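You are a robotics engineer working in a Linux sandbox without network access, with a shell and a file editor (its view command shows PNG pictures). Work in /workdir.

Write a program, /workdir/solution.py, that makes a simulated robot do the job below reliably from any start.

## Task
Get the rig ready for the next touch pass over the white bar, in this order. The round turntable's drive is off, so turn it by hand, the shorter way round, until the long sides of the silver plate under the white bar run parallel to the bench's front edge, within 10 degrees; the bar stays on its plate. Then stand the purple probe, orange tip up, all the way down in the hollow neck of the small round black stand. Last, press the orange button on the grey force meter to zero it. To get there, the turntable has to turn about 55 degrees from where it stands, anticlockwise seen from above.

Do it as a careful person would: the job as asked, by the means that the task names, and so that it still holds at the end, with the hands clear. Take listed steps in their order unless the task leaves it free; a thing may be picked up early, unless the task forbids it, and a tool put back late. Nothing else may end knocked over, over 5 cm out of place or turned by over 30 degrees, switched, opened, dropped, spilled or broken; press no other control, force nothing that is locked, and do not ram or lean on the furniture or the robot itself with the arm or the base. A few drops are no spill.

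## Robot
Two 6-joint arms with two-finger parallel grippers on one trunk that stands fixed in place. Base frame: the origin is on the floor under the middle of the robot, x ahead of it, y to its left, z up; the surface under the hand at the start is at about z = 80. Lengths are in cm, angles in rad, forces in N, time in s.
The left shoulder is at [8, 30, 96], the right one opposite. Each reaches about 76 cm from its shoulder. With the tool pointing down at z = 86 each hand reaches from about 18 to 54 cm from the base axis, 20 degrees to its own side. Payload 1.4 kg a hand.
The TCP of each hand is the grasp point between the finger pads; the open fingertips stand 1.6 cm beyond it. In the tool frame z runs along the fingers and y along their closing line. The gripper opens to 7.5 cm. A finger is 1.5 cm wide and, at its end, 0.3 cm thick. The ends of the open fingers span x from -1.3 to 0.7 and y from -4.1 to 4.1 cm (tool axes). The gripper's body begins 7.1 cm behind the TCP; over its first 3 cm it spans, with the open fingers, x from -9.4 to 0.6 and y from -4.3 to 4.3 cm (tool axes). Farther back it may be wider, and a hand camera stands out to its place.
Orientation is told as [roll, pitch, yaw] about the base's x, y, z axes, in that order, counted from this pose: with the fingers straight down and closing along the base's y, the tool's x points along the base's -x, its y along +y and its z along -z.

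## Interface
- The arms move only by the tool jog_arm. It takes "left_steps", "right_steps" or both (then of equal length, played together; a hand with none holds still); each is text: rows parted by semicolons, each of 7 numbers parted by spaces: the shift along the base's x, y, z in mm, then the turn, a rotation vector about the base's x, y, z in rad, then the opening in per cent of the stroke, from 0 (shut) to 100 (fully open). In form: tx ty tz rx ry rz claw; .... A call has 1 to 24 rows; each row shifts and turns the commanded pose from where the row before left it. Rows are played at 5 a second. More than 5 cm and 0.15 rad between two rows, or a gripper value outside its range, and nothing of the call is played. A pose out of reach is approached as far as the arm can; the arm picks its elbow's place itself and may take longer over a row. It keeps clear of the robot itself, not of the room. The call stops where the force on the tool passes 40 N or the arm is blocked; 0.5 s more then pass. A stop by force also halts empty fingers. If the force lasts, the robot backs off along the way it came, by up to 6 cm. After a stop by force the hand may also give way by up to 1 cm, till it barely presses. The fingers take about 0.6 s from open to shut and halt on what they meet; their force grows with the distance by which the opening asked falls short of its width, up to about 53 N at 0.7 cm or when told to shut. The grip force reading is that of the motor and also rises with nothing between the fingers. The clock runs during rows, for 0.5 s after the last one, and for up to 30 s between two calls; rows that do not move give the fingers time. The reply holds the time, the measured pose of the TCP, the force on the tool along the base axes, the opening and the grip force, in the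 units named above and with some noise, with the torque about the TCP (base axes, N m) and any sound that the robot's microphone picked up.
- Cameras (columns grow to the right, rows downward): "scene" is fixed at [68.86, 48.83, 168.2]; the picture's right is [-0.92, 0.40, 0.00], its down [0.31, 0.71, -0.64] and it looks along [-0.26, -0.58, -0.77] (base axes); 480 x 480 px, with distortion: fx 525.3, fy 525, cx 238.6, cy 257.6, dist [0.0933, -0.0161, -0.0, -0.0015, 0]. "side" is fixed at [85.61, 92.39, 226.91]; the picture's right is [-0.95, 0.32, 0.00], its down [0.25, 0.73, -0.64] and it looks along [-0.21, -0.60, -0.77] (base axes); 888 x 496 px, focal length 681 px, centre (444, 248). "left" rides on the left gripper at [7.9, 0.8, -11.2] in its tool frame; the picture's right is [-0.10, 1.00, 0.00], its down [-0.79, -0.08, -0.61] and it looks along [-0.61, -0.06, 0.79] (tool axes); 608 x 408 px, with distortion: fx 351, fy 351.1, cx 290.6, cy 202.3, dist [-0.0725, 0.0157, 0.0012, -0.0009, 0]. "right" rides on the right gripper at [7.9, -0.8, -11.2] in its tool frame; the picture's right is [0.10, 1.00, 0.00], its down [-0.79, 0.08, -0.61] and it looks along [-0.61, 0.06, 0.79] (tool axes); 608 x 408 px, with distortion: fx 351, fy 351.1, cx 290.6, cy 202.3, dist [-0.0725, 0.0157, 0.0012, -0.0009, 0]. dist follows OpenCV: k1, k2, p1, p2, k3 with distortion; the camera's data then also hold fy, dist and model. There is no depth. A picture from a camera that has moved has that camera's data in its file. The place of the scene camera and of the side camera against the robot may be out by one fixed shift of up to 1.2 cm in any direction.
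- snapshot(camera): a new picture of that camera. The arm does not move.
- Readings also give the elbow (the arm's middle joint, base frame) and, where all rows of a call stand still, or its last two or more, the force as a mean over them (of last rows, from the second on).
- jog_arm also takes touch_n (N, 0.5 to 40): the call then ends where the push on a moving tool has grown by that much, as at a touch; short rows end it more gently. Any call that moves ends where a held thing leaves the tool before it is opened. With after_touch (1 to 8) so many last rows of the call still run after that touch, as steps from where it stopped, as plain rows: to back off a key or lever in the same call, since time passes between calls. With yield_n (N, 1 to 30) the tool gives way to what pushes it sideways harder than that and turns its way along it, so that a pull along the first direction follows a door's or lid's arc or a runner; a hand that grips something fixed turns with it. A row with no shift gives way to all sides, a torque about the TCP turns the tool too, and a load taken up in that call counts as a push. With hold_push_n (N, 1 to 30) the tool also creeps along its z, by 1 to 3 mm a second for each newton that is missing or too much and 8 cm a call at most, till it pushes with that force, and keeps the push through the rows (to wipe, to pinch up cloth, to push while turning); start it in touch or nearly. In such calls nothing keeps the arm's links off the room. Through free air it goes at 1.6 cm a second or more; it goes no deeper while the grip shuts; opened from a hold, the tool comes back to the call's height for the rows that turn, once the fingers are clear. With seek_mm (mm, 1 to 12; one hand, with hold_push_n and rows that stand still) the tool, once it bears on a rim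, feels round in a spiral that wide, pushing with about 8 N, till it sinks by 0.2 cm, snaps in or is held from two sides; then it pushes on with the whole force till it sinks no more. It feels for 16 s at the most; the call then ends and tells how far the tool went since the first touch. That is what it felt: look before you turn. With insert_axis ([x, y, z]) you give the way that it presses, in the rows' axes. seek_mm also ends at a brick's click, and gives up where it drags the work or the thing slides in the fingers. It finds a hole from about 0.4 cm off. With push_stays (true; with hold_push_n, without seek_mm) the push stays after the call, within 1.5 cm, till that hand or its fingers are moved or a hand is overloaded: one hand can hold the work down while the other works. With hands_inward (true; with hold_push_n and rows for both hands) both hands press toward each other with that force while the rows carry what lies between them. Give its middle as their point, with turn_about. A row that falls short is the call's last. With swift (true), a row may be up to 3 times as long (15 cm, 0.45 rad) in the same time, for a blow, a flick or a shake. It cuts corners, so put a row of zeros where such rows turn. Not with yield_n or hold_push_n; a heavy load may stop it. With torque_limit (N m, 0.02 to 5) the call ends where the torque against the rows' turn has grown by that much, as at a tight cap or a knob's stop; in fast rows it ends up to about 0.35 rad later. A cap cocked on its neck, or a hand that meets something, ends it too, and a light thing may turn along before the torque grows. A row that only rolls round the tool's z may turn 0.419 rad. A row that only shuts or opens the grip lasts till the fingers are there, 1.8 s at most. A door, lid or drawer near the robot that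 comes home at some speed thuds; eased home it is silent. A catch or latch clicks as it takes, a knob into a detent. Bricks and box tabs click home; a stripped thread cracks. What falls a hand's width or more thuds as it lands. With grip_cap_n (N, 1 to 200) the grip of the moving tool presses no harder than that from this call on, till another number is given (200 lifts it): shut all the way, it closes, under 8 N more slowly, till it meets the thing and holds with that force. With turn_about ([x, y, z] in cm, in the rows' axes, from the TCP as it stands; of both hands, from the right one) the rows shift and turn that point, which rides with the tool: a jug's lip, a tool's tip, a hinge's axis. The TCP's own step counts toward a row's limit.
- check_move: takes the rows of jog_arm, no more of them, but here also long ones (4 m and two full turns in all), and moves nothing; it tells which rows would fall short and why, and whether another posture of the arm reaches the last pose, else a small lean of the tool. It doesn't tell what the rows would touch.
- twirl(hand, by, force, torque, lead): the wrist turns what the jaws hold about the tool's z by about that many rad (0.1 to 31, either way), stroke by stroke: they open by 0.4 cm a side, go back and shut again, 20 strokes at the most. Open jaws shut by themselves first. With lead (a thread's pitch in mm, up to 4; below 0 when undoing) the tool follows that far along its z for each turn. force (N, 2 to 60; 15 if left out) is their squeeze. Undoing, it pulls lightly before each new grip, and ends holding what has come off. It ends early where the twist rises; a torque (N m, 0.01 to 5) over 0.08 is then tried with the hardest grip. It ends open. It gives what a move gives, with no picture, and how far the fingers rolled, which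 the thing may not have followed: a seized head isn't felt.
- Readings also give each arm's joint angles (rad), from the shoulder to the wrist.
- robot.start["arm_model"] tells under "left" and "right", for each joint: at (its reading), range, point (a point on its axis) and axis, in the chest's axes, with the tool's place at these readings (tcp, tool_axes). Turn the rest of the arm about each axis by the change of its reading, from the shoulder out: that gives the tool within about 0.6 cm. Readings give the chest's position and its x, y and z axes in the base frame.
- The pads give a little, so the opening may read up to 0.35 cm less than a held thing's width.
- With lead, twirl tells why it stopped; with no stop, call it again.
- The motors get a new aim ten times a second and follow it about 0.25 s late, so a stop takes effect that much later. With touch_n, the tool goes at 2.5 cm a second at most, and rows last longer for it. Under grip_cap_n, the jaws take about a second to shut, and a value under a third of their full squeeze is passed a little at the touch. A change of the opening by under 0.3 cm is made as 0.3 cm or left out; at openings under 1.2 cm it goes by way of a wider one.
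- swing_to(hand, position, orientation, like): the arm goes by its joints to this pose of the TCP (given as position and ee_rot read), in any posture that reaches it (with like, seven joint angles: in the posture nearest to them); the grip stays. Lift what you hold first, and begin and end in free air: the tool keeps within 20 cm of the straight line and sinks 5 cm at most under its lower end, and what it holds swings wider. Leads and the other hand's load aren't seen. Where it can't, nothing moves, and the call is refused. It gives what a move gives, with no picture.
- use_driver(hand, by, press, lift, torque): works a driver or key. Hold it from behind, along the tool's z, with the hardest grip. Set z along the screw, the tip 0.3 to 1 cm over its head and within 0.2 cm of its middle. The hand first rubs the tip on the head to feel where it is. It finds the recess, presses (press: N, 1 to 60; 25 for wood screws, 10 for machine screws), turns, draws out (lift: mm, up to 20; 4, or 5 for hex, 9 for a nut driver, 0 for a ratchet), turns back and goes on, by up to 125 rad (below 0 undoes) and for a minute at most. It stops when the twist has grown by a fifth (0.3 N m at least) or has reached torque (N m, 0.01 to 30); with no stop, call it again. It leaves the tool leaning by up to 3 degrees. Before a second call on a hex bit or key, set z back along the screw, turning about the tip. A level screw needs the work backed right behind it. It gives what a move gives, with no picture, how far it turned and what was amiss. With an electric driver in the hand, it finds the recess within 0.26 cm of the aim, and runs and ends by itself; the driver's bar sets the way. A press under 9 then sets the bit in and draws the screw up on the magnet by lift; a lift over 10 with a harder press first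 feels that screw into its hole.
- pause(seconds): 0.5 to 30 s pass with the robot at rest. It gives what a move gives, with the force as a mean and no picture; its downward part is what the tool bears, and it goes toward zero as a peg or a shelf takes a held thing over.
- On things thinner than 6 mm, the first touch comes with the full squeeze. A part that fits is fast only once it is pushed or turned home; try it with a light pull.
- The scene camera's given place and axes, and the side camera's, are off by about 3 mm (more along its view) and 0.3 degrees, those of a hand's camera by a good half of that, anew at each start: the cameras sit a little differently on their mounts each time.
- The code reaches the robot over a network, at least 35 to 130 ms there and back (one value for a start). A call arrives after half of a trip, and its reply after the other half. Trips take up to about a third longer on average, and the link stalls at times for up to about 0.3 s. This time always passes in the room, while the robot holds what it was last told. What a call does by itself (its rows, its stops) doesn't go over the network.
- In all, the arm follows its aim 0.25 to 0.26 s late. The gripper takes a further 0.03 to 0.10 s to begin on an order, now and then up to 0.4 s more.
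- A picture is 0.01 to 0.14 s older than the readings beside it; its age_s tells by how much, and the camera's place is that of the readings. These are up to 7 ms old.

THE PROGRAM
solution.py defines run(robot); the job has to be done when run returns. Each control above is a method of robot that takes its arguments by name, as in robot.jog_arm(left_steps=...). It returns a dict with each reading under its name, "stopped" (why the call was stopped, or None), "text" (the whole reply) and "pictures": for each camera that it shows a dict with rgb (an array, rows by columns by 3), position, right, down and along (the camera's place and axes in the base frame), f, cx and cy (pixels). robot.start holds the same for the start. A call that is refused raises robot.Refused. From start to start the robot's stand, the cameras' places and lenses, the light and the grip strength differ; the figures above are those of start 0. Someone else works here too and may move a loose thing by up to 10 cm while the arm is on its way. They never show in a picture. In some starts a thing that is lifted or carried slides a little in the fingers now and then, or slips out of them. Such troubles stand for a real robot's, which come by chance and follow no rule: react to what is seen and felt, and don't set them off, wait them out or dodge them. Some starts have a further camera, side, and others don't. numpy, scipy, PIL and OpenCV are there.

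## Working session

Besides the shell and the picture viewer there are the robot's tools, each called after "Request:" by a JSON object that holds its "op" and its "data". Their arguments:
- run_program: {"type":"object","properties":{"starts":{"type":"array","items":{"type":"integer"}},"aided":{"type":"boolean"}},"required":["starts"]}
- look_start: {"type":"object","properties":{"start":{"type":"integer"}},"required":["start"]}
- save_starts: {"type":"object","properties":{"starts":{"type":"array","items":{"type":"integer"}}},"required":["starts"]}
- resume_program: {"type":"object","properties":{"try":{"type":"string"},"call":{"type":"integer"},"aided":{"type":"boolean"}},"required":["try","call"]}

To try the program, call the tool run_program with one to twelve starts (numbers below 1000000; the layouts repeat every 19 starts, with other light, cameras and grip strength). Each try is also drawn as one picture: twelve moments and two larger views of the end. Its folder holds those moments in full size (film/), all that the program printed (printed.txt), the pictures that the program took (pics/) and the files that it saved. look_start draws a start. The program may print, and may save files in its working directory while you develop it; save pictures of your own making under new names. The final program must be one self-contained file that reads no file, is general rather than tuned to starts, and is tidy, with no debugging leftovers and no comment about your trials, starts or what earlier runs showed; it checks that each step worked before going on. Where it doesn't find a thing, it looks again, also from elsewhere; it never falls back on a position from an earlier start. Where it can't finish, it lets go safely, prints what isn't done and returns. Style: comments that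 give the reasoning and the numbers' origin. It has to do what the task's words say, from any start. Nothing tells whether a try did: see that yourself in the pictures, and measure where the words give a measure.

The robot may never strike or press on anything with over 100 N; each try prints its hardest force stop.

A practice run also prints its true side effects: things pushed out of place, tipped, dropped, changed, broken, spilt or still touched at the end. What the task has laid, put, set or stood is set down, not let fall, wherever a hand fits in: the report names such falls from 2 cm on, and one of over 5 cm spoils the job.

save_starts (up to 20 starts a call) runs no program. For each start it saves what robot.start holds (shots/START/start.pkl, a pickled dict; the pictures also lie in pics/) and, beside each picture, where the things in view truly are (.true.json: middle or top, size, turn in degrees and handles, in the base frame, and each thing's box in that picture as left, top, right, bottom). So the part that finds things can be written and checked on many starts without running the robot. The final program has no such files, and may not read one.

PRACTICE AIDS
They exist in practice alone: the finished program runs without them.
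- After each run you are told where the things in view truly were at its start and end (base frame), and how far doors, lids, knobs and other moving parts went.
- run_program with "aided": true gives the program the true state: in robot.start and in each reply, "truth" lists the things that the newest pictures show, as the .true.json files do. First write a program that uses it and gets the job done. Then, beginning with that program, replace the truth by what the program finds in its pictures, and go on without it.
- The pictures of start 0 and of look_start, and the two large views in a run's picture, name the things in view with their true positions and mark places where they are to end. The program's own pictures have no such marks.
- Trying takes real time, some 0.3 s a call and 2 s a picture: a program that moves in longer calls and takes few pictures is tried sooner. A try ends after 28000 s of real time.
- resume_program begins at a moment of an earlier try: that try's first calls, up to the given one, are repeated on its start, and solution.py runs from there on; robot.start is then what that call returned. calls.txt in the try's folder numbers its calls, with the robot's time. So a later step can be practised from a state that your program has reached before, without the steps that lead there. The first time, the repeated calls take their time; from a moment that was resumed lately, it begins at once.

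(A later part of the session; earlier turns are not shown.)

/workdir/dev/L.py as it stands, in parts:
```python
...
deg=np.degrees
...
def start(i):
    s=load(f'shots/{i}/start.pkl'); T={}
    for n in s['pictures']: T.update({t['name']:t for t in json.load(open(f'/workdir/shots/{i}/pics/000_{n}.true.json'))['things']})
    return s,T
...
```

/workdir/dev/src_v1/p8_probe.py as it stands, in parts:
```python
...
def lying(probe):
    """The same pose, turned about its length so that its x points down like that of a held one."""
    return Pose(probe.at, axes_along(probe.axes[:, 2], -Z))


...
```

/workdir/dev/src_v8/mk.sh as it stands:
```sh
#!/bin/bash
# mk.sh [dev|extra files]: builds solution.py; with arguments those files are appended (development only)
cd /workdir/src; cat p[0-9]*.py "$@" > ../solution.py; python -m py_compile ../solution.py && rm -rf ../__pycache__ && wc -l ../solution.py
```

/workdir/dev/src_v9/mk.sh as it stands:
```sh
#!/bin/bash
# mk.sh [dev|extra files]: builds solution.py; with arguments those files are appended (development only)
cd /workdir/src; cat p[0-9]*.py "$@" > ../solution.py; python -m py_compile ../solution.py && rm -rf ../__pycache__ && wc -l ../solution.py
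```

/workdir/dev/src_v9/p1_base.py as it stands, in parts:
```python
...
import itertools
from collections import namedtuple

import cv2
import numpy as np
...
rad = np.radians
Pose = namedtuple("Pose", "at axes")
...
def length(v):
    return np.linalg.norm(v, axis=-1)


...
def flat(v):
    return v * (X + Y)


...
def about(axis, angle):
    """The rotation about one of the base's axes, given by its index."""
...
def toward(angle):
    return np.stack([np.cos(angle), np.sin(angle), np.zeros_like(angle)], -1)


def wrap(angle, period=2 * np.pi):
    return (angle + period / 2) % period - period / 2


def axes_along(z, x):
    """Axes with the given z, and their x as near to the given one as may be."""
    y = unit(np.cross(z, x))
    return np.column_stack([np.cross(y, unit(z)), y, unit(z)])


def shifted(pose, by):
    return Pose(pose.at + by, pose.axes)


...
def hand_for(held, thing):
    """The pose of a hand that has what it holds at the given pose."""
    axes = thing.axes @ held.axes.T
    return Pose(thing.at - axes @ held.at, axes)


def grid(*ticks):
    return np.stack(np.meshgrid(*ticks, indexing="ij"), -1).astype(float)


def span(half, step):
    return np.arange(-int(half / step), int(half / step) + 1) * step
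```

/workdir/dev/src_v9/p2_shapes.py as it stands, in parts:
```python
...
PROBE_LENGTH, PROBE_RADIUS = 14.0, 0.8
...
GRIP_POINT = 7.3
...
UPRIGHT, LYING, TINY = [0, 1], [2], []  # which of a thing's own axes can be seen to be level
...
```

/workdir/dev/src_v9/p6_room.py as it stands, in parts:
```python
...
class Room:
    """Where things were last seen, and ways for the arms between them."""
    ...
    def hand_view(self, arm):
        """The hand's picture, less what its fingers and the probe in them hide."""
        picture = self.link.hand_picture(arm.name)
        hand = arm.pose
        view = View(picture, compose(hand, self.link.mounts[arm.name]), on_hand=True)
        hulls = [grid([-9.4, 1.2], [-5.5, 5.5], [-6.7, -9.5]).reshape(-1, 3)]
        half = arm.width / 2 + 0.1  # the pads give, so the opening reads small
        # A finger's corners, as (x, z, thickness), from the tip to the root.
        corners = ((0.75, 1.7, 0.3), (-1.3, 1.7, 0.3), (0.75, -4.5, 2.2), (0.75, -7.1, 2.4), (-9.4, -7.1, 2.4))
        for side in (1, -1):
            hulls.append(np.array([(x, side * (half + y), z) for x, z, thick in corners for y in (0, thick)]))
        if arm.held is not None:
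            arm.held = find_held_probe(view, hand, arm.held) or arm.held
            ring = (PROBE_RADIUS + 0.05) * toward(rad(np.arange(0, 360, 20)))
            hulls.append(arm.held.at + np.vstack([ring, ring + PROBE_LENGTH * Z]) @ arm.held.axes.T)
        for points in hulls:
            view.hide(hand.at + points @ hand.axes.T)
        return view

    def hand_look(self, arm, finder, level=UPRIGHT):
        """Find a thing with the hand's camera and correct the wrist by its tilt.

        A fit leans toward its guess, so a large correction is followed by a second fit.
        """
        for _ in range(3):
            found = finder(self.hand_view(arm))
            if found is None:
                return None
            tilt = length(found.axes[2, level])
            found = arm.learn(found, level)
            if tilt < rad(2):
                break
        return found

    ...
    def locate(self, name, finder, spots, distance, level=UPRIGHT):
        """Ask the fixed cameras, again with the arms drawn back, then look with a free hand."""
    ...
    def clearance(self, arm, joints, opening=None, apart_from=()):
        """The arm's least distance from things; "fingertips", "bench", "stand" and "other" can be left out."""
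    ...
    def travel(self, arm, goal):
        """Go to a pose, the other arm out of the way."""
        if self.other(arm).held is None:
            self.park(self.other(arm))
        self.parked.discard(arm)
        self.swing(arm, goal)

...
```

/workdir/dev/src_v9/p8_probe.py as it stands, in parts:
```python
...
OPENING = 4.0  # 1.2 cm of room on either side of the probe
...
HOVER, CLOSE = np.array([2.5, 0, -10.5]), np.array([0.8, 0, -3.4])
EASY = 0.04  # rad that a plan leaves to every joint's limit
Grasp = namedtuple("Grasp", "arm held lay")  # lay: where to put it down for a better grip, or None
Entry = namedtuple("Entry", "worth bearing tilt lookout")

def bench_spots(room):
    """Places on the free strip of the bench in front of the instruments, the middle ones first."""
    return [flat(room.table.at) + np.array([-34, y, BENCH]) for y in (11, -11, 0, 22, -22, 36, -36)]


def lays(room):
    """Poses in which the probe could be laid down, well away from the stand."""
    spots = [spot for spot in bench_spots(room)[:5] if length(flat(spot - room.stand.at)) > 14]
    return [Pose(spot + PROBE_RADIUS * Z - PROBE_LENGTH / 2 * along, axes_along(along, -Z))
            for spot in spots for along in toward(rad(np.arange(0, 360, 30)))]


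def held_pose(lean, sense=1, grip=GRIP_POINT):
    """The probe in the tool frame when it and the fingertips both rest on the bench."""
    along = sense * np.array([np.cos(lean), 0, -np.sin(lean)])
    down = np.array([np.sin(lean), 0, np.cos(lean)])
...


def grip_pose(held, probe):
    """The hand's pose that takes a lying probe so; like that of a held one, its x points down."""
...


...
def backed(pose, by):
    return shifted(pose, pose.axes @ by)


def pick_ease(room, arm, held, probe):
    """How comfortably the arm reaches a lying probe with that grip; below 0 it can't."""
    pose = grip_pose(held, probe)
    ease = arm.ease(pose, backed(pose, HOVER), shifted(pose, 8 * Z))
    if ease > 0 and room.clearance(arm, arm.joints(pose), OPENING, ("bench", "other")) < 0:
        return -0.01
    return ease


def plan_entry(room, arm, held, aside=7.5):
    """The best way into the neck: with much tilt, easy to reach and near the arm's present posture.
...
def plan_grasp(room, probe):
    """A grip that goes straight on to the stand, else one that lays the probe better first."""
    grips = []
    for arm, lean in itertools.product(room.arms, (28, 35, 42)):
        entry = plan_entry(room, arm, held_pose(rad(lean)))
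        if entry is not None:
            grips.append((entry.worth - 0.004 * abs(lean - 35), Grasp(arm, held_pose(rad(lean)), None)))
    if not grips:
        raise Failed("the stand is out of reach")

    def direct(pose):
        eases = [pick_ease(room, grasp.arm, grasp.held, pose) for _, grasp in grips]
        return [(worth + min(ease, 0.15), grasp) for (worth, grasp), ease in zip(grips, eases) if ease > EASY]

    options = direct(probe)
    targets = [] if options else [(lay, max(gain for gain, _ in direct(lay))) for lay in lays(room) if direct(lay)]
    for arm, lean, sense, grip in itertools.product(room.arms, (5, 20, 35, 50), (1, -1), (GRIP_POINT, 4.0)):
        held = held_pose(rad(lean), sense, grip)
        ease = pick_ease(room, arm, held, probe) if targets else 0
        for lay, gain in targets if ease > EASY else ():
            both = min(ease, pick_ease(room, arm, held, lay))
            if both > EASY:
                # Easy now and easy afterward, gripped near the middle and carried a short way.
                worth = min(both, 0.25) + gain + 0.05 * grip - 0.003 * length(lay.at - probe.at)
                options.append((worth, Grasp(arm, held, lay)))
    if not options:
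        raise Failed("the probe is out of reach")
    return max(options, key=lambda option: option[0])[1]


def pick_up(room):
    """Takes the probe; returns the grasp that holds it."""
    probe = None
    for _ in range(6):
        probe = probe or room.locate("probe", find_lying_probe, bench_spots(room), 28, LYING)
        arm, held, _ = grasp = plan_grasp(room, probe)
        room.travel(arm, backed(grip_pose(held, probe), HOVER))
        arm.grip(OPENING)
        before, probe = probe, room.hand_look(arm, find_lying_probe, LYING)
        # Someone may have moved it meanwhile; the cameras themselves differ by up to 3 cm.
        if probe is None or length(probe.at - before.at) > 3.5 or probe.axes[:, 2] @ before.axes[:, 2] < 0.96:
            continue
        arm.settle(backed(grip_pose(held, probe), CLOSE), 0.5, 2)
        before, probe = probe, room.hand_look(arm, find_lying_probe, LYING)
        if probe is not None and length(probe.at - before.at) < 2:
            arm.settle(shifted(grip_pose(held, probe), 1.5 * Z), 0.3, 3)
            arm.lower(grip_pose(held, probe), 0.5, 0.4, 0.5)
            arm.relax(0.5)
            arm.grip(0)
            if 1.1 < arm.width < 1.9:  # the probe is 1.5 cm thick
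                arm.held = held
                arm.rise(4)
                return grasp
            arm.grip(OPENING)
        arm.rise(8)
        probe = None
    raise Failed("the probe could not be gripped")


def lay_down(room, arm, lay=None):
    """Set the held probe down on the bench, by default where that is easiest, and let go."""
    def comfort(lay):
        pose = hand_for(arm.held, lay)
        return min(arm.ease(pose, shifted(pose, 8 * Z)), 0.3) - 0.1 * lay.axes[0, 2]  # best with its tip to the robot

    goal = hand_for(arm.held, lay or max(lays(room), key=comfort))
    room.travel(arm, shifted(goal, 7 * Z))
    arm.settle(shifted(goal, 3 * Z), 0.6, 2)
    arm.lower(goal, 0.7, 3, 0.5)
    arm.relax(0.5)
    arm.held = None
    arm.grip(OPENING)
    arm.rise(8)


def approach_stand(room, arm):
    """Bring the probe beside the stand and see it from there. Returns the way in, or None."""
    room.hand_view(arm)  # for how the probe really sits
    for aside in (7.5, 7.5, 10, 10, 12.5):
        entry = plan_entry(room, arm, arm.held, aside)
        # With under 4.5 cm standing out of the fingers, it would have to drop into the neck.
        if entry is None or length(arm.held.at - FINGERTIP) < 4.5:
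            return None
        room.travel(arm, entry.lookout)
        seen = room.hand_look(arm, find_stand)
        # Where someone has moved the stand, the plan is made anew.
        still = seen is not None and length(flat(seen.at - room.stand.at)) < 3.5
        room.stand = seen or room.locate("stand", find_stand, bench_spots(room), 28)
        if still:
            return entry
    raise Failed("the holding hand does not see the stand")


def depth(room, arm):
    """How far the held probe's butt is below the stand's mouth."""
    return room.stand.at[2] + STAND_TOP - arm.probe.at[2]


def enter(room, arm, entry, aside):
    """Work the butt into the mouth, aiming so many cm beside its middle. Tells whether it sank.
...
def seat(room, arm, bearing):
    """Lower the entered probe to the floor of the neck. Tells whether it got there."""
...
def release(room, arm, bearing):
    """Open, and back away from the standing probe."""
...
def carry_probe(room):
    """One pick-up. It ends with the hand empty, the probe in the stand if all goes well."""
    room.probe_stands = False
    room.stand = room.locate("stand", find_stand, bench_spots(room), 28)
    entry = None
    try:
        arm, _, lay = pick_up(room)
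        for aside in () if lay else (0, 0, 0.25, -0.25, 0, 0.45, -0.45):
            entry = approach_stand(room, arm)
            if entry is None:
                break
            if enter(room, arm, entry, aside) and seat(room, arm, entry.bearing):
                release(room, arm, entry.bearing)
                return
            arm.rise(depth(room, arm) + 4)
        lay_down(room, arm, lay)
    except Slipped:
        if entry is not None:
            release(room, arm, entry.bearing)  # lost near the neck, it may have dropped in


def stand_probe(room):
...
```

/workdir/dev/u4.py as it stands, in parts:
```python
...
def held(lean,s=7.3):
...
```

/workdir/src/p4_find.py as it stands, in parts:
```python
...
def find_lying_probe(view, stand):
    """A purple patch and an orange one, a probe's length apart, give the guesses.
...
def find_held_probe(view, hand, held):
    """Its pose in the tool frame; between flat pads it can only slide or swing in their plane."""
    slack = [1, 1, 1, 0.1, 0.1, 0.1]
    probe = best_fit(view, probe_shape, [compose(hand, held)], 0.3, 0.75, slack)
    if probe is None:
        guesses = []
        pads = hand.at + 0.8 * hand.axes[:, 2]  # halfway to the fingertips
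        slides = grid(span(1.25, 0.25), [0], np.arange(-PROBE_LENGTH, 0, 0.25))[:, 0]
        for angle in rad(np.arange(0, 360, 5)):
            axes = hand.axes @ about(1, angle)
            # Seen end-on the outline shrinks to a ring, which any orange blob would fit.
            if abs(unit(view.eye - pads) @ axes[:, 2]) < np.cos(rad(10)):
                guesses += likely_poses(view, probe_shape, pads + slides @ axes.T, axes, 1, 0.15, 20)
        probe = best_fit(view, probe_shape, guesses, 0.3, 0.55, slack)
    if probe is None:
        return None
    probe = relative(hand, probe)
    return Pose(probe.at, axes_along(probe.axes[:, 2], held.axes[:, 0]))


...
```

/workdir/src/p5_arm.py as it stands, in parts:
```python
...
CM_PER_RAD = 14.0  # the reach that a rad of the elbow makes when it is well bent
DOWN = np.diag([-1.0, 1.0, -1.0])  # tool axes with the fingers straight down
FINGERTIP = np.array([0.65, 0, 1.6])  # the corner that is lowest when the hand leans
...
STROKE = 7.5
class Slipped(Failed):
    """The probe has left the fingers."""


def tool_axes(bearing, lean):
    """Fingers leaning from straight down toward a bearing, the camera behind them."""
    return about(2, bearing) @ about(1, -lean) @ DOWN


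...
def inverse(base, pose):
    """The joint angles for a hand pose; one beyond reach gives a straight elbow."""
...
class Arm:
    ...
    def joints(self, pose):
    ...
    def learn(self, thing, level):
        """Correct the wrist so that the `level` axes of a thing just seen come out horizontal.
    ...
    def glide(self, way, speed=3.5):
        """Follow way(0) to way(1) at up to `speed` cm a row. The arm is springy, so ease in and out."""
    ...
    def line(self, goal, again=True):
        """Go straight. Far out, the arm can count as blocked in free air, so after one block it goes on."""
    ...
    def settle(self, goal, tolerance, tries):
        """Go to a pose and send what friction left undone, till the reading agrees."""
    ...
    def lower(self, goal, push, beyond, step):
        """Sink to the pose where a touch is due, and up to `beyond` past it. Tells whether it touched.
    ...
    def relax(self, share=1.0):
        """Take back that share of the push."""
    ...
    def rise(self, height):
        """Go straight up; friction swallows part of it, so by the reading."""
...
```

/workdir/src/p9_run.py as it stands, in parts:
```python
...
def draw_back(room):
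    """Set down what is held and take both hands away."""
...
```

View /workdir/v/a.png

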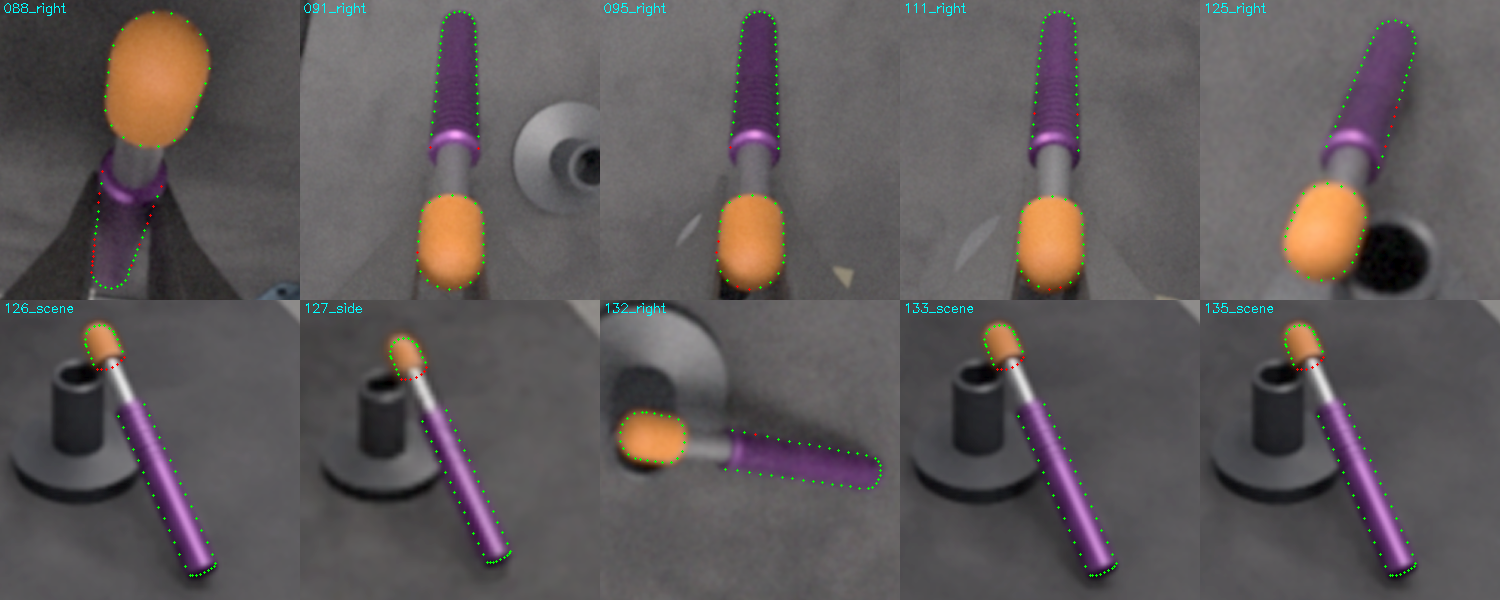

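```bash
cd /workdir; python - <<'E'
def sub(f, a, b):
    s = open(f).read(); assert s.count(a) == 1, (f, a, s.count(a)); open(f, 'w').write(s.replace(a, b))
sub('src/p4_find.py', '''grid(span(1.25, 0.25), [0], np.arange(-PROBE_LENGTH, 0, 0.25))[:, 0]
        for angle in rad(np.arange(0, 360, 5)):''', '''grid(span(1.3, 0.3), [0], np.arange(-PROBE_LENGTH, 0, 0.3))[:, 0]
        for angle in rad(np.arange(0, 360, 8)):''')
sub('src/p5_arm.py', '''    """The probe has left the fingers."""
''', '''    """The probe has left the fingers."""


class Slid(Failed):
    """The probe is still in the fingers, but not where it was."""
''')
sub('src/p6_room.py', '''            arm.held = find_held_probe(view, hand, arm.held) or arm.held
''', '''            before, seen = arm.held, find_held_probe(view, hand, arm.held)
            arm.held = seen or before
            if seen is None or length(seen.at - before.at) > 1.2:  # two looks agree within half of that
                raise Slid("the probe has moved in the fingers")
''')
sub('src/p6_room.py', '''            if found is None:
                return None
            tilt = length(found.axes[2, level])
            found = arm.learn(found, level)
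''', '''            if found is None:
                return None
            tilt = length(found.axes[2, level])
            if tilt > rad(13):  # no wrist is that far off, so the thing itself leans
                break
            found = arm.learn(found, level)
''')
sub('src/p8_probe.py', '''    """How comfortably the arm reaches a lying probe with that grip; below 0 it can't."""
    pose = grip_pose(held, probe)
    ease = arm.ease(pose, backed(pose, HOVER), shifted(pose, 8 * Z))
    if ease > 0 and room.clearance(arm, arm.joints(pose), OPENING, ("bench", "other")) < 0:
        return -0.01
    return ease
''', '''    """How comfortably the arm reaches a lying probe with that grip, and keeps off other things; below 0 it can't."""
    pose = grip_pose(held, probe)
    if not -rad(30) < np.arcsin(-pose.axes[2, 0]) < MOST_LEAN + rad(4):
        return -1
    ease = arm.ease(pose, backed(pose, HOVER), shifted(pose, 8 * Z))
    if ease < EASY:
        return ease
    return min(ease, room.clearance(arm, arm.joints(pose), OPENING, ("bench", "other")) / CM_PER_RAD)
''')
sub('src/p8_probe.py', '''EASY = 0.04  # rad that a plan leaves to every joint's limit
''', '''EASY = 0.04  # rad that a plan leaves to every joint's limit
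LEAST_LEAN, MOST_LEAN = rad(-30), rad(46)  # beyond these the gripper's back, or its camera, nears the bench
''')
sub('src/p8_probe.py', '''not -rad(30) < np.arcsin(-pose.axes[2, 0]) < MOST_LEAN + rad(4)''', '''not LEAST_LEAN < np.arcsin(-pose.axes[2, 0]) < MOST_LEAN''')
sub('src/p8_probe.py', '''    for arm, lean, sense, grip in itertools.product(room.arms, (5, 20, 35, 50), (1, -1), (GRIP_POINT, 4.0)):
''', '''    # Close by the stand, only an end of it may be free; 12.8 cm from the butt is on the orange tip.
    for arm, lean, sense, grip in itertools.product(room.arms, (5, 20, 35, 45), (1, -1), (GRIP_POINT, 4, 1.5, 12.8)):
''')
sub('src/p8_probe.py', '''+ gain + 0.05 * grip - 0.003''', '''+ gain - 0.05 * abs(grip - GRIP_POINT) - 0.003''')
s = open('src/p8_probe.py').read()
old = s[s.index('def lay_down'):s.index('def approach_stand')]
sub('src/p8_probe.py', old, '''def lay_down(room, arm, lay=None):
    """Set the held probe down on the bench, by default where that is easiest, and let go.

    If it has swung farther round in the fingers than the hand can lean, its low end
    is set down first. The hand then sinks on an arc about that end, which swings it back.
    """
    butt, along = arm.held.at - FINGERTIP, arm.held.axes[:, 2]
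    middle = (LEAST_LEAN + MOST_LEAN) / 2
    lean = middle + wrap(np.arctan2(-along[2], along[0]) - middle, np.pi)
    askew = lean - np.clip(lean, LEAST_LEAN, MOST_LEAN)
    back = about(1, -askew)
    level = Pose(FINGERTIP + back @ butt, axes_along(back @ along, Z))
    low_end = max(butt, butt + PROBE_LENGTH * along, key=lambda end: end @ level.axes[:, 0])

    def arc(lay, share):
        pose = hand_for(level, lay)
        return shifted(pose, pose.axes @ (back - about(1, -share * askew)) @ low_end)

    def comfort(lay):
        ease = arm.ease(arc(lay, 1), shifted(arc(lay, 0), 8 * Z))
        return min(ease, 0.3) - 0.1 * lay.axes[0, 2]  # best with its tip to the robot

    lay = lay or max(lays(room), key=comfort)
    room.travel(arm, shifted(arc(lay, 0), 7 * Z))
    arm.settle(shifted(arc(lay, 0), 3 * Z), 0.6, 2)
    if askew:
        arm.line(arc(lay, 0))
        arm.glide(lambda s: arc(lay, s), 0.7)
    arm.lower(arc(lay, 1), 0.7, 3, 0.5)
    arm.relax(0.5)
    arm.held = None
    arm.grip(OPENING)
    arm.rise(8)


''')
sub('src/p8_probe.py', '''    probe = None
    for _ in range(6):
        probe = probe or room.locate("probe", find_lying_probe, bench_spots(room), 28, LYING)
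''', '''    def lying(view):
        return find_lying_probe(view, room.stand)

    probe = None
    for _ in range(6):
        probe = probe or room.locate("probe", lying, bench_spots(room), 28, LYING)
''')
s = open('src/p8_probe.py').read(); s = s.replace('room.hand_look(arm, find_lying_probe, LYING)', 'room.hand_look(arm, lying, LYING)'); open('src/p8_probe.py', 'w').write(s)
sub('src/p8_probe.py', '''    for aside in (7.5, 7.5, 10, 10, 12.5):
        entry = plan_entry(room, arm, arm.held, aside)
        # With under 4.5 cm standing out of the fingers, it would have to drop into the neck.
        if entry is None or length(arm.held.at - FINGERTIP) < 4.5:
            return None
''', '''    # Over 2 cm off its usual seat, it is held by its thin shaft, is too short for the neck, or hides the mouth.
    if length(arm.held.at - held_pose(rad(35)).at) > 2:
        return None
    for aside in (7.5, 7.5, 10, 10, 12.5):
        entry = plan_entry(room, arm, arm.held, aside)
        if entry is None:
            return None
''')
sub('src/p8_probe.py', '''            entry = approach_stand(room, arm)
            if entry is None:
                break
            if enter(room, arm, entry, aside) and seat(room, arm, entry.bearing):
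                release(room, arm, entry.bearing)
                return
            arm.rise(depth(room, arm) + 4)
''', '''            with suppress(Slid):  # the way in is then planned anew, for how it sits now
                entry = approach_stand(room, arm)
                if entry is None:
                    break
                if enter(room, arm, entry, aside) and seat(room, arm, entry.bearing):
                    release(room, arm, entry.bearing)
                    return
            arm.rise(depth(room, arm) + 4)
''')
sub('src/p1_base.py', '''from collections import namedtuple
''', '''from collections import namedtuple
from contextlib import suppress
''')
E
cd dev; nproc; python - <<'E'
exec(open('L.py').read())
p=Pose(np.zeros(3),tool_axes(.3,rad(35))); print(deg(np.arcsin(-p.axes[2,0])))
E
(time python u28.py 200) 2>&1 | tail -30
```

```text
2
35.0
Counter({'direct': 103, 'relay': 81, 'FAIL the probe is out of reach': 16})
0 [ 5. -0.] 70 4.8 [-5.  6.]
0 [ 7. -7.] -91 6.8 [7. 1.]
0 [-5.  7.] 37 8.7 [9. 6.]
1 [ 4. -3.] 45 5.1 [-5.  6.]
0 [8. 1.] -92 7.9 [8. 8.]
1 [5. 0.] -67 5.1 [5. 5.]
1 [7. 5.] -80 7.9 [ 8. 11.]
0 [-3.  3.] 64 4.3 [4. 5.]
1 [4. 1.] -54 4.1 [4. 6.]
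0 [ 6. -1.] -77 5.6 [6. 5.]
2 [ 5. -1.] -126 4.2 [4. 9.]
3 [  5. -13.] -84 7.2 [ 4. -6.]
0 [6. 0.] 100 5.6 [-6.  8.]
0 [-3. 10.] 53 8.6 [9. 0.]
1 [6. 2.] -91 5.5 [5. 9.]
0 [ 5. -1.] -67 4.4 [4. 5.]
time 1.0970940589904785

real	0m50.810s
user	1m36.936s
sys	0m0.112s
```

```bash
cd /workdir; python - <<'E'
def sub(f, a, b):
    s = open(f).read(); assert s.count(a) == 1, (f, a, s.count(a)); open(f, 'w').write(s.replace(a, b))
sub('src/p8_probe.py', '''    options = direct(probe)
    targets = [] if options else [(lay, max(gain for gain, _ in direct(lay))) for lay in lays(room) if direct(lay)]
''', '''    def promise(lay):
        """Where one turn of the wrist won't do, the tip comes round toward the robot in two."""
        return max((gain for gain, _ in direct(lay)), default=-2 - lay.axes[0, 2])

    options = direct(probe)
    targets = [] if options else [(lay, promise(lay)) for lay in lays(room)]
''')
E
cat > dev/u33.py <<'E'
from L import *
from multiprocessing import Pool
S=start(0)[0]
class R: start=S
def case(k):
    rng=np.random.default_rng(k); o=np.array([[0,0],[0,5],[-5,5],[-5,10]][k%4]+[0],float)
    room=Room(R)
    for arm in room.arms:
        arm.offsets[3:]=rad(rng.normal(0,2.5,3)); arm.learn(Pose(np.zeros(3),np.eye(3)),UPRIGHT)
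    room.table=Pose(np.array([80,0,91.])+o,about(2,rad(90)))
    st=np.array([50,-10,80.])+o; kind=sys.argv[2]
    while True:
        a=rng.uniform(-np.pi,np.pi); al=toward(a)
        if kind=='lean':
            sl=rad(rng.uniform(22,42)); up=al*np.cos(sl)+Z*np.sin(sl); low=st+.8*Z-al*(1.3+(4.7+.8*np.cos(sl))/np.tan(sl)+.8*np.sin(sl))+rng.uniform(-1,1)*toward(a+np.pi/2)
            probe=Pose(low,axes_along(up,Z)) if k//4%2 else Pose(low+14*up,axes_along(-up,Z)); mid=low+7*up; d=deg(sl)*(1 if k//4%2 else -1); break
        mid=st+.8*Z+rng.uniform(4,14)*toward(rng.uniform(0,2*np.pi)) if kind=='near' else np.array([43,10,80.8])+o+rng.uniform(0,10)*toward(rng.uniform(0,2*np.pi))
        pts=mid+np.linspace(-7,7,29)[:,None]*al; d=length(flat(pts-st)).min(); probe=Pose(mid-7*al,axes_along(al,Z))
        if d>4.1 and pts[:,0].max()<59+o[0]: break
    room.stand=Pose(st,np.eye(3)); t=time.time(); r=''; tm=0
    try:
        for _ in range(4):
            t=time.time(); g=plan_grasp(room,probe); tm=max(tm,time.time()-t); r+='relay(%.0f) '%((FINGERTIP-g.held.at)@g.held.axes[:,2]) if g.lay else 'direct'
            if not g.lay: break
            probe=g.lay
    except Failed as f: r+='FAIL '+str(f)
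    return r,k%4,(mid-st)[:2].round(0),round(deg(wrap(a))),round(d,1),tm
if __name__=='__main__':
    with Pool(2) as p: res=p.map(case,range(int(sys.argv[1])))
    from collections import Counter
    print(Counter(r[0] for r in res))
    print([r[1:5] for r in res if 'FAIL' in r[0]])
    print('time',max(r[-1] for r in res))
E
cd dev; python u33.py 200 near;  python u33.py 160 lean; python u33.py 160 moved
```

```text
Counter({'direct': 101, 'relay(7) direct': 44, 'relay(13) direct': 17, 'relay(1) direct': 14, 'relay(4) direct': 12, 'FAIL the probe is out of reach': 8, 'relay(7) relay(7) direct': 2, 'relay(1) relay(7) direct': 1, 'relay(4) relay(7) direct': 1})
[(1, array([9., 5.]), -89, np.float64(8.8)), (1, array([3., 8.]), 38, np.float64(4.2)), (1, array([2., 4.]), 173, np.float64(4.4)), (1, array([8., 4.]), -94, np.float64(7.3)), (0, array([ 5., 11.]), -96, np.float64(5.8)), (1, array([ 6., -1.]), -77, np.float64(5.3)), (0, array([7., 7.]), -84, np.float64(8.0)), (2, array([ 7., -2.]), -71, np.float64(5.4))]
time 1.4778976440429688
Counter({'FAIL the probe is out of reach': 94, 'relay(7) direct': 46, 'relay(13) direct': 7, 'relay(4) direct': 5, 'relay(1) direct': 4, 'relay(1) relay(7) direct': 2, 'direct': 2})
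[(0, array([-3., -2.]), 38, np.float64(-36.6)), (1, array([ 2., -4.]), 118, np.float64(-30.2)), (2, array([3., 7.]), -112, np.float64(-23.1)), (2, array([-2., -7.]), 65, np.float64(24.5)), (3, array([ 3., -0.]), -178, np.float64(38.4)), (1, array([ 2., -1.]), 130, np.float64(-40.4)), (2, array([-1., -3.]), 68, np.float64(-38.8)), (3, array([7., 2.]), -155, np.float64(-24.6)), (1, array([-7., -5.]), 41, np.float64(22.1)), (2, array([ 0., -3.]), 94, np.float64(36.3)), (3, array([-2.,  1.]), -15, np.float64(41.5)), (0, array([ 3., -1.]), 135, np.float64(-39.1)), (1, array([-2., -3.]), 40, np.float64(-36.7)), (2, array([-2., -3.]), 52, np.float64(-33.5)), (3, array([ 1., -4.]), 101, np.float64(-32.8)), (0, array([2., 1.]), -144, np.float64(41.7)), (2, array([ 2., -2.]), 127, np.float64(38.7)), (0, array([ 5., -6.]), 135, np.float64(-23.7)), (1, array([3., 1.]), 177, np.float64(-37.7)), (3, array([6., 1.]), -176, np.float64(-26.0)), (0, array([ 2., -2.]), 135, np.float64(41.0)), (3, array([7., 1.]), -162, np.float64(25.5)), (0, array([ 3., -1.]), 168, np.float64(-35.4)), (1, array([ 1., -4.]), 92, np.float64(-32.9)), (2, array([ 2., -2.]), 137, np.float64(-40.0)), (0, array([-3., -1.]), 13, np.float64(39.5)), (1, array([ 8., -0.]), 173, np.float64(23.3)), (3, array([4., 5.]), -126, np.float64(26.6)), (3, array([ 0., -6.]), 91, np.float64(-27.3)), (1, array([ 1., -4.]), 107, np.float64(33.9)), (2, array([-2., -2.]), 47, np.float64(37.5)), (0, array([-4., -2.]), 32, np.float64(-32.6)), (1, array([ 0., -2.]), 99, np.float64(-41.9)), (2, array([4., 2.]), -157, np.float64(-33.1)), (3, array([ 1., -3.]), 110, np.float64(-36.7)), (1, array([ 1., -4.]), 115, np.float64(35.8)), (3, array([ 0., -3.]), 74, np.float64(40.9)), (0, array([-4., -3.]), 38, np.float64(-29.2)), (3, array([3.,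 1.]), -178, np.float64(-41.5)), (0, array([ 3., -0.]), 169, np.float64(41.8)), (1, array([2., 3.]), -111, np.float64(35.7)), (0, array([4., 0.]), 175, np.float64(-34.5)), (1, array([5., 7.]), -128, np.float64(-22.2)), (0, array([3., 3.]), -133, np.float64(32.5)), (1, array([2., 2.]), -119, np.float64(-38.9)), (2, array([ 3., -1.]), -179, np.float64(-37.0)), (3, array([ 2., -2.]), 154, np.float64(-40.9)), (0, array([-2., -1.]), 22, np.float64(41.3)), (1, array([ 3., -7.]), 108, np.float64(23.8)), (0, array([-2., -2.]), 50, np.float64(-37.5)), (3, array([ 4., -3.]), 140, np.float64(-30.1)), (0, array([2., 5.]), -118, np.float64(-28.3)), (1, array([ 1., -3.]), 100, np.float64(-35.2)), (2, array([-1., -3.]), 72, np.float64(-39.1)), (0, array([8., 2.]), -167, np.float64(22.1)), (1, array([ 5., -1.]), 170, np.float64(30.8)), (3, array([2., 2.]), -122, np.float64(37.6)), (0, array([3., 1.]), -147, np.float64(-41.2)), (1, array([8., 2.]), -168, np.float64(-23.0)), (1, array([ 3., -4.]), 133, np.float64(29.3)), (2, array([ 3., -3.]), 141, np.float64(33.3)), (0, array([-1., -5.]), 85, np.float64(-30.3)), (1, array([ 3., -3.]), 138, np.float64(-32.8)), (3, array([-3.,  1.]), -30, np.float64(-41.8)), (1, array([3., 4.]), -125, np.float64(32.1)), (2, array([3., 2.]), -155, np.float64(36.1)), (3, array([ 1., -2.]), 107, np.float64(41.4)), (0, array([ 3., -5.]), 118, np.float64(-27.2)), (3, array([-3., -4.]), 45, np.float64(-30.2)), (1, array([-1., -5.]), 71, np.float64(29.8)), (2, array([-1., -2.]), 62, np.float64(40.6)), (3, array([ 5., -3.]), 152, np.float64(-27.5)), (0, array([2., 4.]), -116, np.float64(33.8)), (1, array([ 1., -3.]), 103, np.float64(39.4)), (3, array([ 3., -0.]), 166, np.float64(38.3)), (0, array([ 3., -1.]), 151, np.float64(-38.9)), (1, array([ 4., -4.]), 148, np.float64(-29.1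)), (3, array([ 3., -3.]), 141, np.float64(-33.6)), (1, array([ 1., -3.]), 116, np.float64(39.5)), (3, array([ 3., -3.]), 147, np.float64(32.1)), (0, array([ 6., -2.]), 160, np.float64(-26.3)), (1, array([-4., -3.]), 25, np.float64(-28.9)), (3, array([ 0., -6.]), 97, np.float64(-26.6)), (0, array([ 3., -1.]), 159, np.float64(-38.5)), (2, array([2., 3.]), -140, np.float64(-36.5)), (3, array([3., 2.]), -144, np.float64(-35.9)), (0, array([ 4., -5.]), 130, np.float64(26.4)), (1, array([-3.,  1.]), -4, np.float64(41.9)), (3, array([3., 0.]), -178, np.float64(40.1)), (0, array([ 5., -2.]), 148, np.float64(-29.4)), (0, array([ 3., -1.]), 156, np.float64(36.7)), (1, array([ 3., -0.]), -170, np.float64(36.4)), (2, array([-2.,  2.]), -55, np.float64(41.8)), (3, array([3., 1.]), 180, np.float64(40.2))]
time 1.2552201747894287
Counter({'direct': 98, 'relay(7) direct': 62})
[]
time 1.5028743743896484
```

```bash
cd /workdir; python - <<'E'
def sub(f, a, b):
    s = open(f).read(); assert s.count(a) == 1, (f, a, s.count(a)); open(f, 'w').write(s.replace(a, b))
sub('src/p8_probe.py', '(5, 20, 35, 45), (1, -1)', '(-25, -10, 5, 20, 35, 45), (1, -1)')
sub('dev/u33.py', "print([r[1:5] for r in res if 'FAIL' in r[0]])", "print(*sorted('%4d/%d(%d)'%(r[3],r[4],r[1]) for r in res if 'FAIL' in r[0]))")
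E
cd dev; python u33.py 160 lean; python u33.py 200 near
```

```text
Counter({'FAIL the probe is out of reach': 88, 'relay(7) direct': 46, 'relay(4) direct': 9, 'relay(13) direct': 7, 'relay(1) direct': 4, 'relay(4) relay(7) direct': 2, 'relay(1) relay(7) direct': 2, 'direct': 2})
  13/39(0)   22/41(0)   25/-28(1)   32/-32(0)   38/-29(0)   38/-36(0)   40/-36(1)   41/22(1)   45/-30(3)   47/37(2)   50/-37(0)   52/-33(2)   62/40(2)   65/24(2)   71/29(1)   74/40(3)   85/-30(0)   91/-27(3)   92/-32(1)   94/36(2)   97/-26(3)   99/-41(1)  100/-35(1)  101/-32(3)  103/39(1)  107/33(1)  107/41(3)  108/23(1)  110/-36(3)  115/35(1)  116/39(1)  118/-27(0)  118/-30(1)  127/38(2)  130/-40(1)  130/26(0)  133/29(1)  135/-23(0)  135/-39(0)  135/41(0)  137/-40(2)  138/-32(1)  140/-30(3)  141/-33(3)  141/33(2)  147/32(3)  148/-29(0)  148/-29(1)  151/-38(0)  152/-27(3)  154/-40(3)  156/36(0)  159/-38(0)  160/-26(0)  166/38(3)  168/-35(0)  169/41(0)  170/30(1)  173/23(1)  175/-34(0)  177/-37(1)  180/40(3) -111/35(1) -112/-23(2) -116/33(0) -118/-28(0) -119/-38(1) -122/37(3) -125/32(1) -126/26(3) -128/-22(1) -133/32(0) -140/-36(2) -144/-35(3) -144/41(0) -147/-41(0) -155/-24(3) -155/36(2) -157/-33(2) -162/25(3) -167/22(0) -168/-23(1) -170/36(1) -176/-26(3) -178/-41(3) -178/38(3) -178/40(3) -179/-37(2)
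time 1.672360897064209
Counter({'direct': 101, 'relay(7) direct': 44, 'relay(13) direct': 18, 'relay(4) direct': 13, 'relay(1) direct': 12, 'FAIL the probe is out of reach': 8, 'relay(7) relay(7) direct': 2, 'relay(1) relay(7) direct': 1, 'relay(4) relay(7) direct': 1})
  38/4(1)  -71/5(2)  -77/5(1)  -84/8(0)  -89/8(1)  -94/7(1)  -96/5(0)  173/4(1)
time 2.3614563941955566
```

```bash
cd /workdir; cat > dev/u34.py <<'E'
import glob,os,re,numpy as np
n=0
for d in sorted(glob.glob('/workdir/runs/0*')):
    if not os.path.exists(d+'/log.txt') or d.split('/')[-1]<'024': continue
    L=[l for l in open(d+'/log.txt').read().split('\n') if l[:4].strip().isdigit()]; n+=1; k=0
    for i,l in enumerate(L):
        if 'pick_up.grip' in l and re.search(r' w1\.[2-6]',l): t0=int(l.split()[1][1:]); k+=1
        if 'left the tool' in l:
            nxt=[x for x in L[i+1:] if 'butt' in x and 'pick_up' in x][:1]
            print(d.split('/')[-1],'pick',k,'dt',int(l.split()[1][1:])-t0,l.split()[3],re.search(r'-> (\[.*?\])',l).group(1) if '->' in l else '', re.search('butt.*',nxt[0]).group(0)[:75] if nxt else '')
print(n)
E
python dev/u34.py
```

```text
025_start12 pick 1 dt 3 pick_up.rise [42.46 13.97 86.  ] butt [49.3 14.6 80.8] tilt 90 dir 179 st [50.0, -5.0]
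025_start12 pick 2 dt 6 approach_stand.travel [41.77 13.61 86.09] butt [48.5 14.1 80.8] tilt 90 dir -178 st [50.0, -5.0]
028_start17 pick 1 dt 2 pick_up.rise [36.82 14.68 84.83] butt [44.1 16.1 80.8] tilt 90 dir -179 st [45.0, -5.0]
031_start18 pick 1 dt 2 pick_up.rise [37.58 14.78 84.31] butt [44.6 14.5 80.8] tilt 90 dir 179 st [45.0, -5.0]
031_start19 pick 1 dt 2 pick_up.rise [42.1  10.39 84.71] butt [49.4  9.6 80.8] tilt 90 dir -179 st [50.0, -10.0]
031_start22 pick 1 dt 2 pick_up.rise [37.8  14.34 84.16] butt [44.8 14.5 80.8] tilt 90 dir 179 st [45.0, -5.0]
035_start131 pick 1 dt 3 pick_up.rise [36.54 15.62 85.1 ] butt [44.7 14.8 80.8] tilt 90 dir -178 st [45.0, -5.0]
037_start103 pick 1 dt 7 approach_stand.travel [44.22 -5.04 91.82] butt [48.21 -3.55 80.8 ] tilt 90 dir 149 st [50.0, -10.0]
038_start508 pick 1 dt 7 approach_stand.travel [40.13  0.93 92.49] 
039_start508 pick 1 dt 3 pick_up.rise [38.91 13.71 86.42] butt [44.5 14.5 80.8] tilt 90 dir -179 st [45.0, -5.0]
047_start1013 pick 1 dt 9 approach_stand.travel [44.82 11.74 91.64] 
047_start1014 pick 1 dt 7 pick_up.travel [37.18 14.25 84.29] 
80
```

```bash
cd /workdir; python - <<'E'
def sub(f, a, b):
    s = open(f).read(); assert s.count(a) == 1, (f, a, s.count(a)); open(f, 'w').write(s.replace(a, b))
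sub('src/p8_probe.py', '(-25, -10, 5, 20, 35, 45), (1, -1)', '(5, 20, 35, 45), (1, -1)')
E
cat > src/x/res.py <<'E'
def run(robot):
    robot.start['pictures'] = {c: robot.snapshot(camera=c)['pictures'][c] for c in ('scene', 'side', 'left', 'right')}
    room = Room(robot)
    for a in room.arms: a.home = inverse(a.base, Pose(np.array([40, 30 * a.side, 88.5]), DOWN)); a.claw = 100 * a.width / STROKE
    room.table = Pose(np.array([80, 0, 91.]), about(2, np.pi / 2)); room.front = np.pi / 2
    arm = room.arms[1]
    if 1 < arm.width < 1.9:
        arm.claw = 0; real = pick_up
        def once(room):
            globals()['pick_up'] = real; arm.held = held_pose(rad(35)); return Grasp(arm, arm.held, None)
        globals()['pick_up'] = once
    try: stand_probe(room); print('ok')
    except Failed as e: print('FAILED', e)
    draw_back(room)
E
src/mk.sh harness.py x/res.py
```

```text
1632 ../solution.py
```

Request:
{"op": "resume_program", "data": {"try": "050_start3002", "call": 74, "aided": true}}

```text
start 3002: the program ran to its end; ended at 259 s after 101 calls; force stops 0; side effects: none; picture: runs/052_start3002/film.png
truly, at the start (base frame, cm): turntable middle [80.2, -0.3, 90.9], turned to 35.0 degrees (shut 0.0, open 90.0); touch probe middle [43.6, 10.0, 80.8], turned -90.0 degrees; probe stand well top [50.0, -10.0, 80.8], turned -90.0 degrees; tare button middle [67.5, -31.3, 85.2], slid to -0.0 (shut 0.0, open 0.4); rubber tip middle [37.1, 10.0, 80.8], turned -90.0 degrees; probe stand middle [50.0, -10.0, 82.7], turned -90.0 degrees; minus jog button middle [64.2, 31.3, 85.6], slid to -0.0 (shut 0.0, open 0.4); log button middle [63.7, -33.5, 85.2], slid to -0.0 (shut 0.0, open 0.4); plus jog button middle [64.2, 27.3,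 85.6], slid to -0.0 (shut 0.0, open 0.4); sweep button middle [64.2, 35.7, 85.6], slid to -0.0 (shut 0.0, open 0.4); home button middle [64.2, 39.7, 85.6], slid to -0.0 (shut 0.0, open 0.4); meter switch middle [66.3, -26.7, 85.7], turned to 60.0 degrees (shut 0.0, open 60.0); go button middle [64.2, 43.7, 85.6], slid to -0.0 (shut 0.0, open 0.4); clear button middle [67.5, -35.7, 85.2], slid to -0.0 (shut 0.0, open 0.4); unit dial middle [66.3, -40.3, 85.7], turned to -40.0 degrees (shut -40.0, open 40.0); stop knob middle [69.3, 24.9, 87.9], slid to 0.0 (shut 0.0, open 0.8)
truly, at the end (base frame, cm): turntable middle [80.4, 0.0, 90.9], turned to 89.8 degrees (shut 0.0, open 90.0); touch probe middle [50.0, -9.7, 87.2], turned 4.0 degrees; probe stand well top [50.1, -9.9, 80.8], turned -89.0 degrees; tare button middle [67.5, -31.3, 85.2], slid to -0.0 (shut 0.0, open 0.4); go button middle [64.2, 43.7, 85.6], slid to -0.0 (shut 0.0, open 0.4); home button middle [64.2, 39.7, 85.6], slid to -0.0 (shut 0.0, open 0.4); sweep button middle [64.2, 35.7, 85.6], slid to -0.0 (shut 0.0, open 0.4); log button middle [63.7, -33.5, 85.2], slid to -0.0 (shut 0.0, open 0.4); minus jog button middle [64.2, 31.3, 85.6], slid to -0.0 (shut 0.0, open 0.4); unit dial middle [66.3, -40.3, 85.7], turned to -40.0 degrees (shut -40.0, open 40.0); 20 g test weight middle [64.0, -51.3, 81.9], turned -90.0 degrees; plus jog button middle [64.2, 27.3, 85.6], slid to -0.0 (shut 0.0, open 0.4); 50 g test weight middle [64.0, -54.1, 82.2], turned -90.0 degrees; clear button middle [67.5, -35.7, 85.2], slid to -0.0 (shut 0.0, open 0.4); drive switch middle [68.9, 43.3, 86.1], turned to 0.0 degrees (shut 0.0, open 60.0); 100 g test weight middle [64.0, -57.5, 82.6], turned -90.0 degrees
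truly, parts that move: turntable turns from 0 (shut) to 90 (open) degrees: 35 at the start, 35 to 89.8 on the way, 89.8 at the end; tare button slides from 0 (shut) to 4 (open) mm: -0 at the start, -0 to -0 on the way, -0 at the end; minus jog button slides from 0 (shut) to 4 (open) mm: -0 at the start, -0 to -0 on the way, -0 at the end; log button slides from 0 (shut) to 4 (open) mm: -0 at the start, -0 to -0 on the way, -0 at the end; plus jog button slides from 0 (shut) to 4 (open) mm: -0 at the start, -0 to -0 on the way, -0 at the end; sweep button slides from 0 (shut) to 4 (open) mm: -0 at the start, -0 to -0 on the way, -0 at the end; home button slides from 0 (shut) to 4 (open) mm: -0 at the start, -0 to -0 on the way, -0 at the end; meter switch turns from 0 (shut) to 60 (open) degrees: 60 at the start, 60 to 60 on the way, 60 at the end
ok
```

Request:
{"op": "resume_program", "data": {"try": "050_start3002", "call": 113, "aided": true}}

```text
start 3002: the program ran to its end; ended at 260 s after 53 calls; force stops 0; side effects: none; picture: runs/053_start3002/film.png
truly, at the start (base frame, cm): turntable middle [80.2, -0.3, 90.9], turned to 35.0 degrees (shut 0.0, open 90.0); touch probe middle [43.6, 10.0, 80.8], turned -90.0 degrees; probe stand well top [50.0, -10.0, 80.8], turned -90.0 degrees; tare button middle [67.5, -31.3, 85.2], slid to -0.0 (shut 0.0, open 0.4); rubber tip middle [37.1, 10.0, 80.8], turned -90.0 degrees; probe stand middle [50.0, -10.0, 82.7], turned -90.0 degrees; minus jog button middle [64.2, 31.3, 85.6], slid to -0.0 (shut 0.0, open 0.4); log button middle [63.7, -33.5, 85.2], slid to -0.0 (shut 0.0, open 0.4); plus jog button middle [64.2, 27.3, 85.6], slid to -0.0 (shut 0.0, open 0.4); sweep button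 middle [64.2, 35.7, 85.6], slid to -0.0 (shut 0.0, open 0.4); home button middle [64.2, 39.7, 85.6], slid to -0.0 (shut 0.0, open 0.4); meter switch middle [66.3, -26.7, 85.7], turned to 60.0 degrees (shut 0.0, open 60.0); go button middle [64.2, 43.7, 85.6], slid to -0.0 (shut 0.0, open 0.4); clear button middle [67.5, -35.7, 85.2], slid to -0.0 (shut 0.0, open 0.4); unit dial middle [66.3, -40.3, 85.7], turned to -40.0 degrees (shut -40.0, open 40.0); stop knob middle [69.3, 24.9, 87.9], slid to 0.0 (shut 0.0, open 0.8)
truly, at the end (base frame, cm): turntable middle [80.4, 0.0, 90.9], turned to 89.8 degrees (shut 0.0, open 90.0); touch probe middle [50.4, -10.1, 87.2], turned -42.0 degrees; probe stand well top [50.2, -10.0, 80.8], turned -90.0 degrees; tare button middle [67.5, -31.3, 85.2], slid to -0.0 (shut 0.0, open 0.4); go button middle [64.2, 43.7, 85.6], slid to -0.0 (shut 0.0, open 0.4); home button middle [64.2, 39.7, 85.6], slid to -0.0 (shut 0.0, open 0.4); sweep button middle [64.2, 35.7, 85.6], slid to -0.0 (shut 0.0, open 0.4); log button middle [63.7, -33.5, 85.2], slid to -0.0 (shut 0.0, open 0.4); minus jog button middle [64.2, 31.3, 85.6], slid to -0.0 (shut 0.0, open 0.4); unit dial middle [66.3, -40.3, 85.7], turned to -40.0 degrees (shut -40.0, open 40.0); plus jog button middle [64.2, 27.3, 85.6], slid to -0.0 (shut 0.0, open 0.4); 20 g test weight middle [64.0, -51.3, 81.9], turned -90.0 degrees; 50 g test weight middle [64.0, -54.1, 82.2], turned -90.0 degrees; drive switch middle [68.9, 43.3, 86.1], turned to 0.0 degrees (shut 0.0, open 60.0); rubber tip middle [50.4, -10.1, 93.7], turned -42.0 degrees; speed dial middle [68.9, 37.3, 86.1], turned to 40.0 degrees (shut -40.0, open 40.0)
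truly, parts that move: turntable turns from 0 (shut) to 90 (open) degrees: 35 at the start, 35 to 89.8 on the way, 89.8 at the end; tare button slides from 0 (shut) to 4 (open) mm: -0 at the start, -0 to -0 on the way, -0 at the end; minus jog button slides from 0 (shut) to 4 (open) mm: -0 at the start, -0 to -0 on the way, -0 at the end; log button slides from 0 (shut) to 4 (open) mm: -0 at the start, -0 to -0 on the way, -0 at the end; plus jog button slides from 0 (shut) to 4 (open) mm: -0 at the start, -0 to -0 on the way, -0 at the end; sweep button slides from 0 (shut) to 4 (open) mm: -0 at the start, -0 to -0 on the way, -0 at the end; home button slides from 0 (shut) to 4 (open) mm: -0 at the start, -0 to -0 on the way, -0 at the end; meter switch turns from 0 (shut) to 60 (open) degrees: 60 at the start, 60 to 60 on the way, 60 at the end
ok
```

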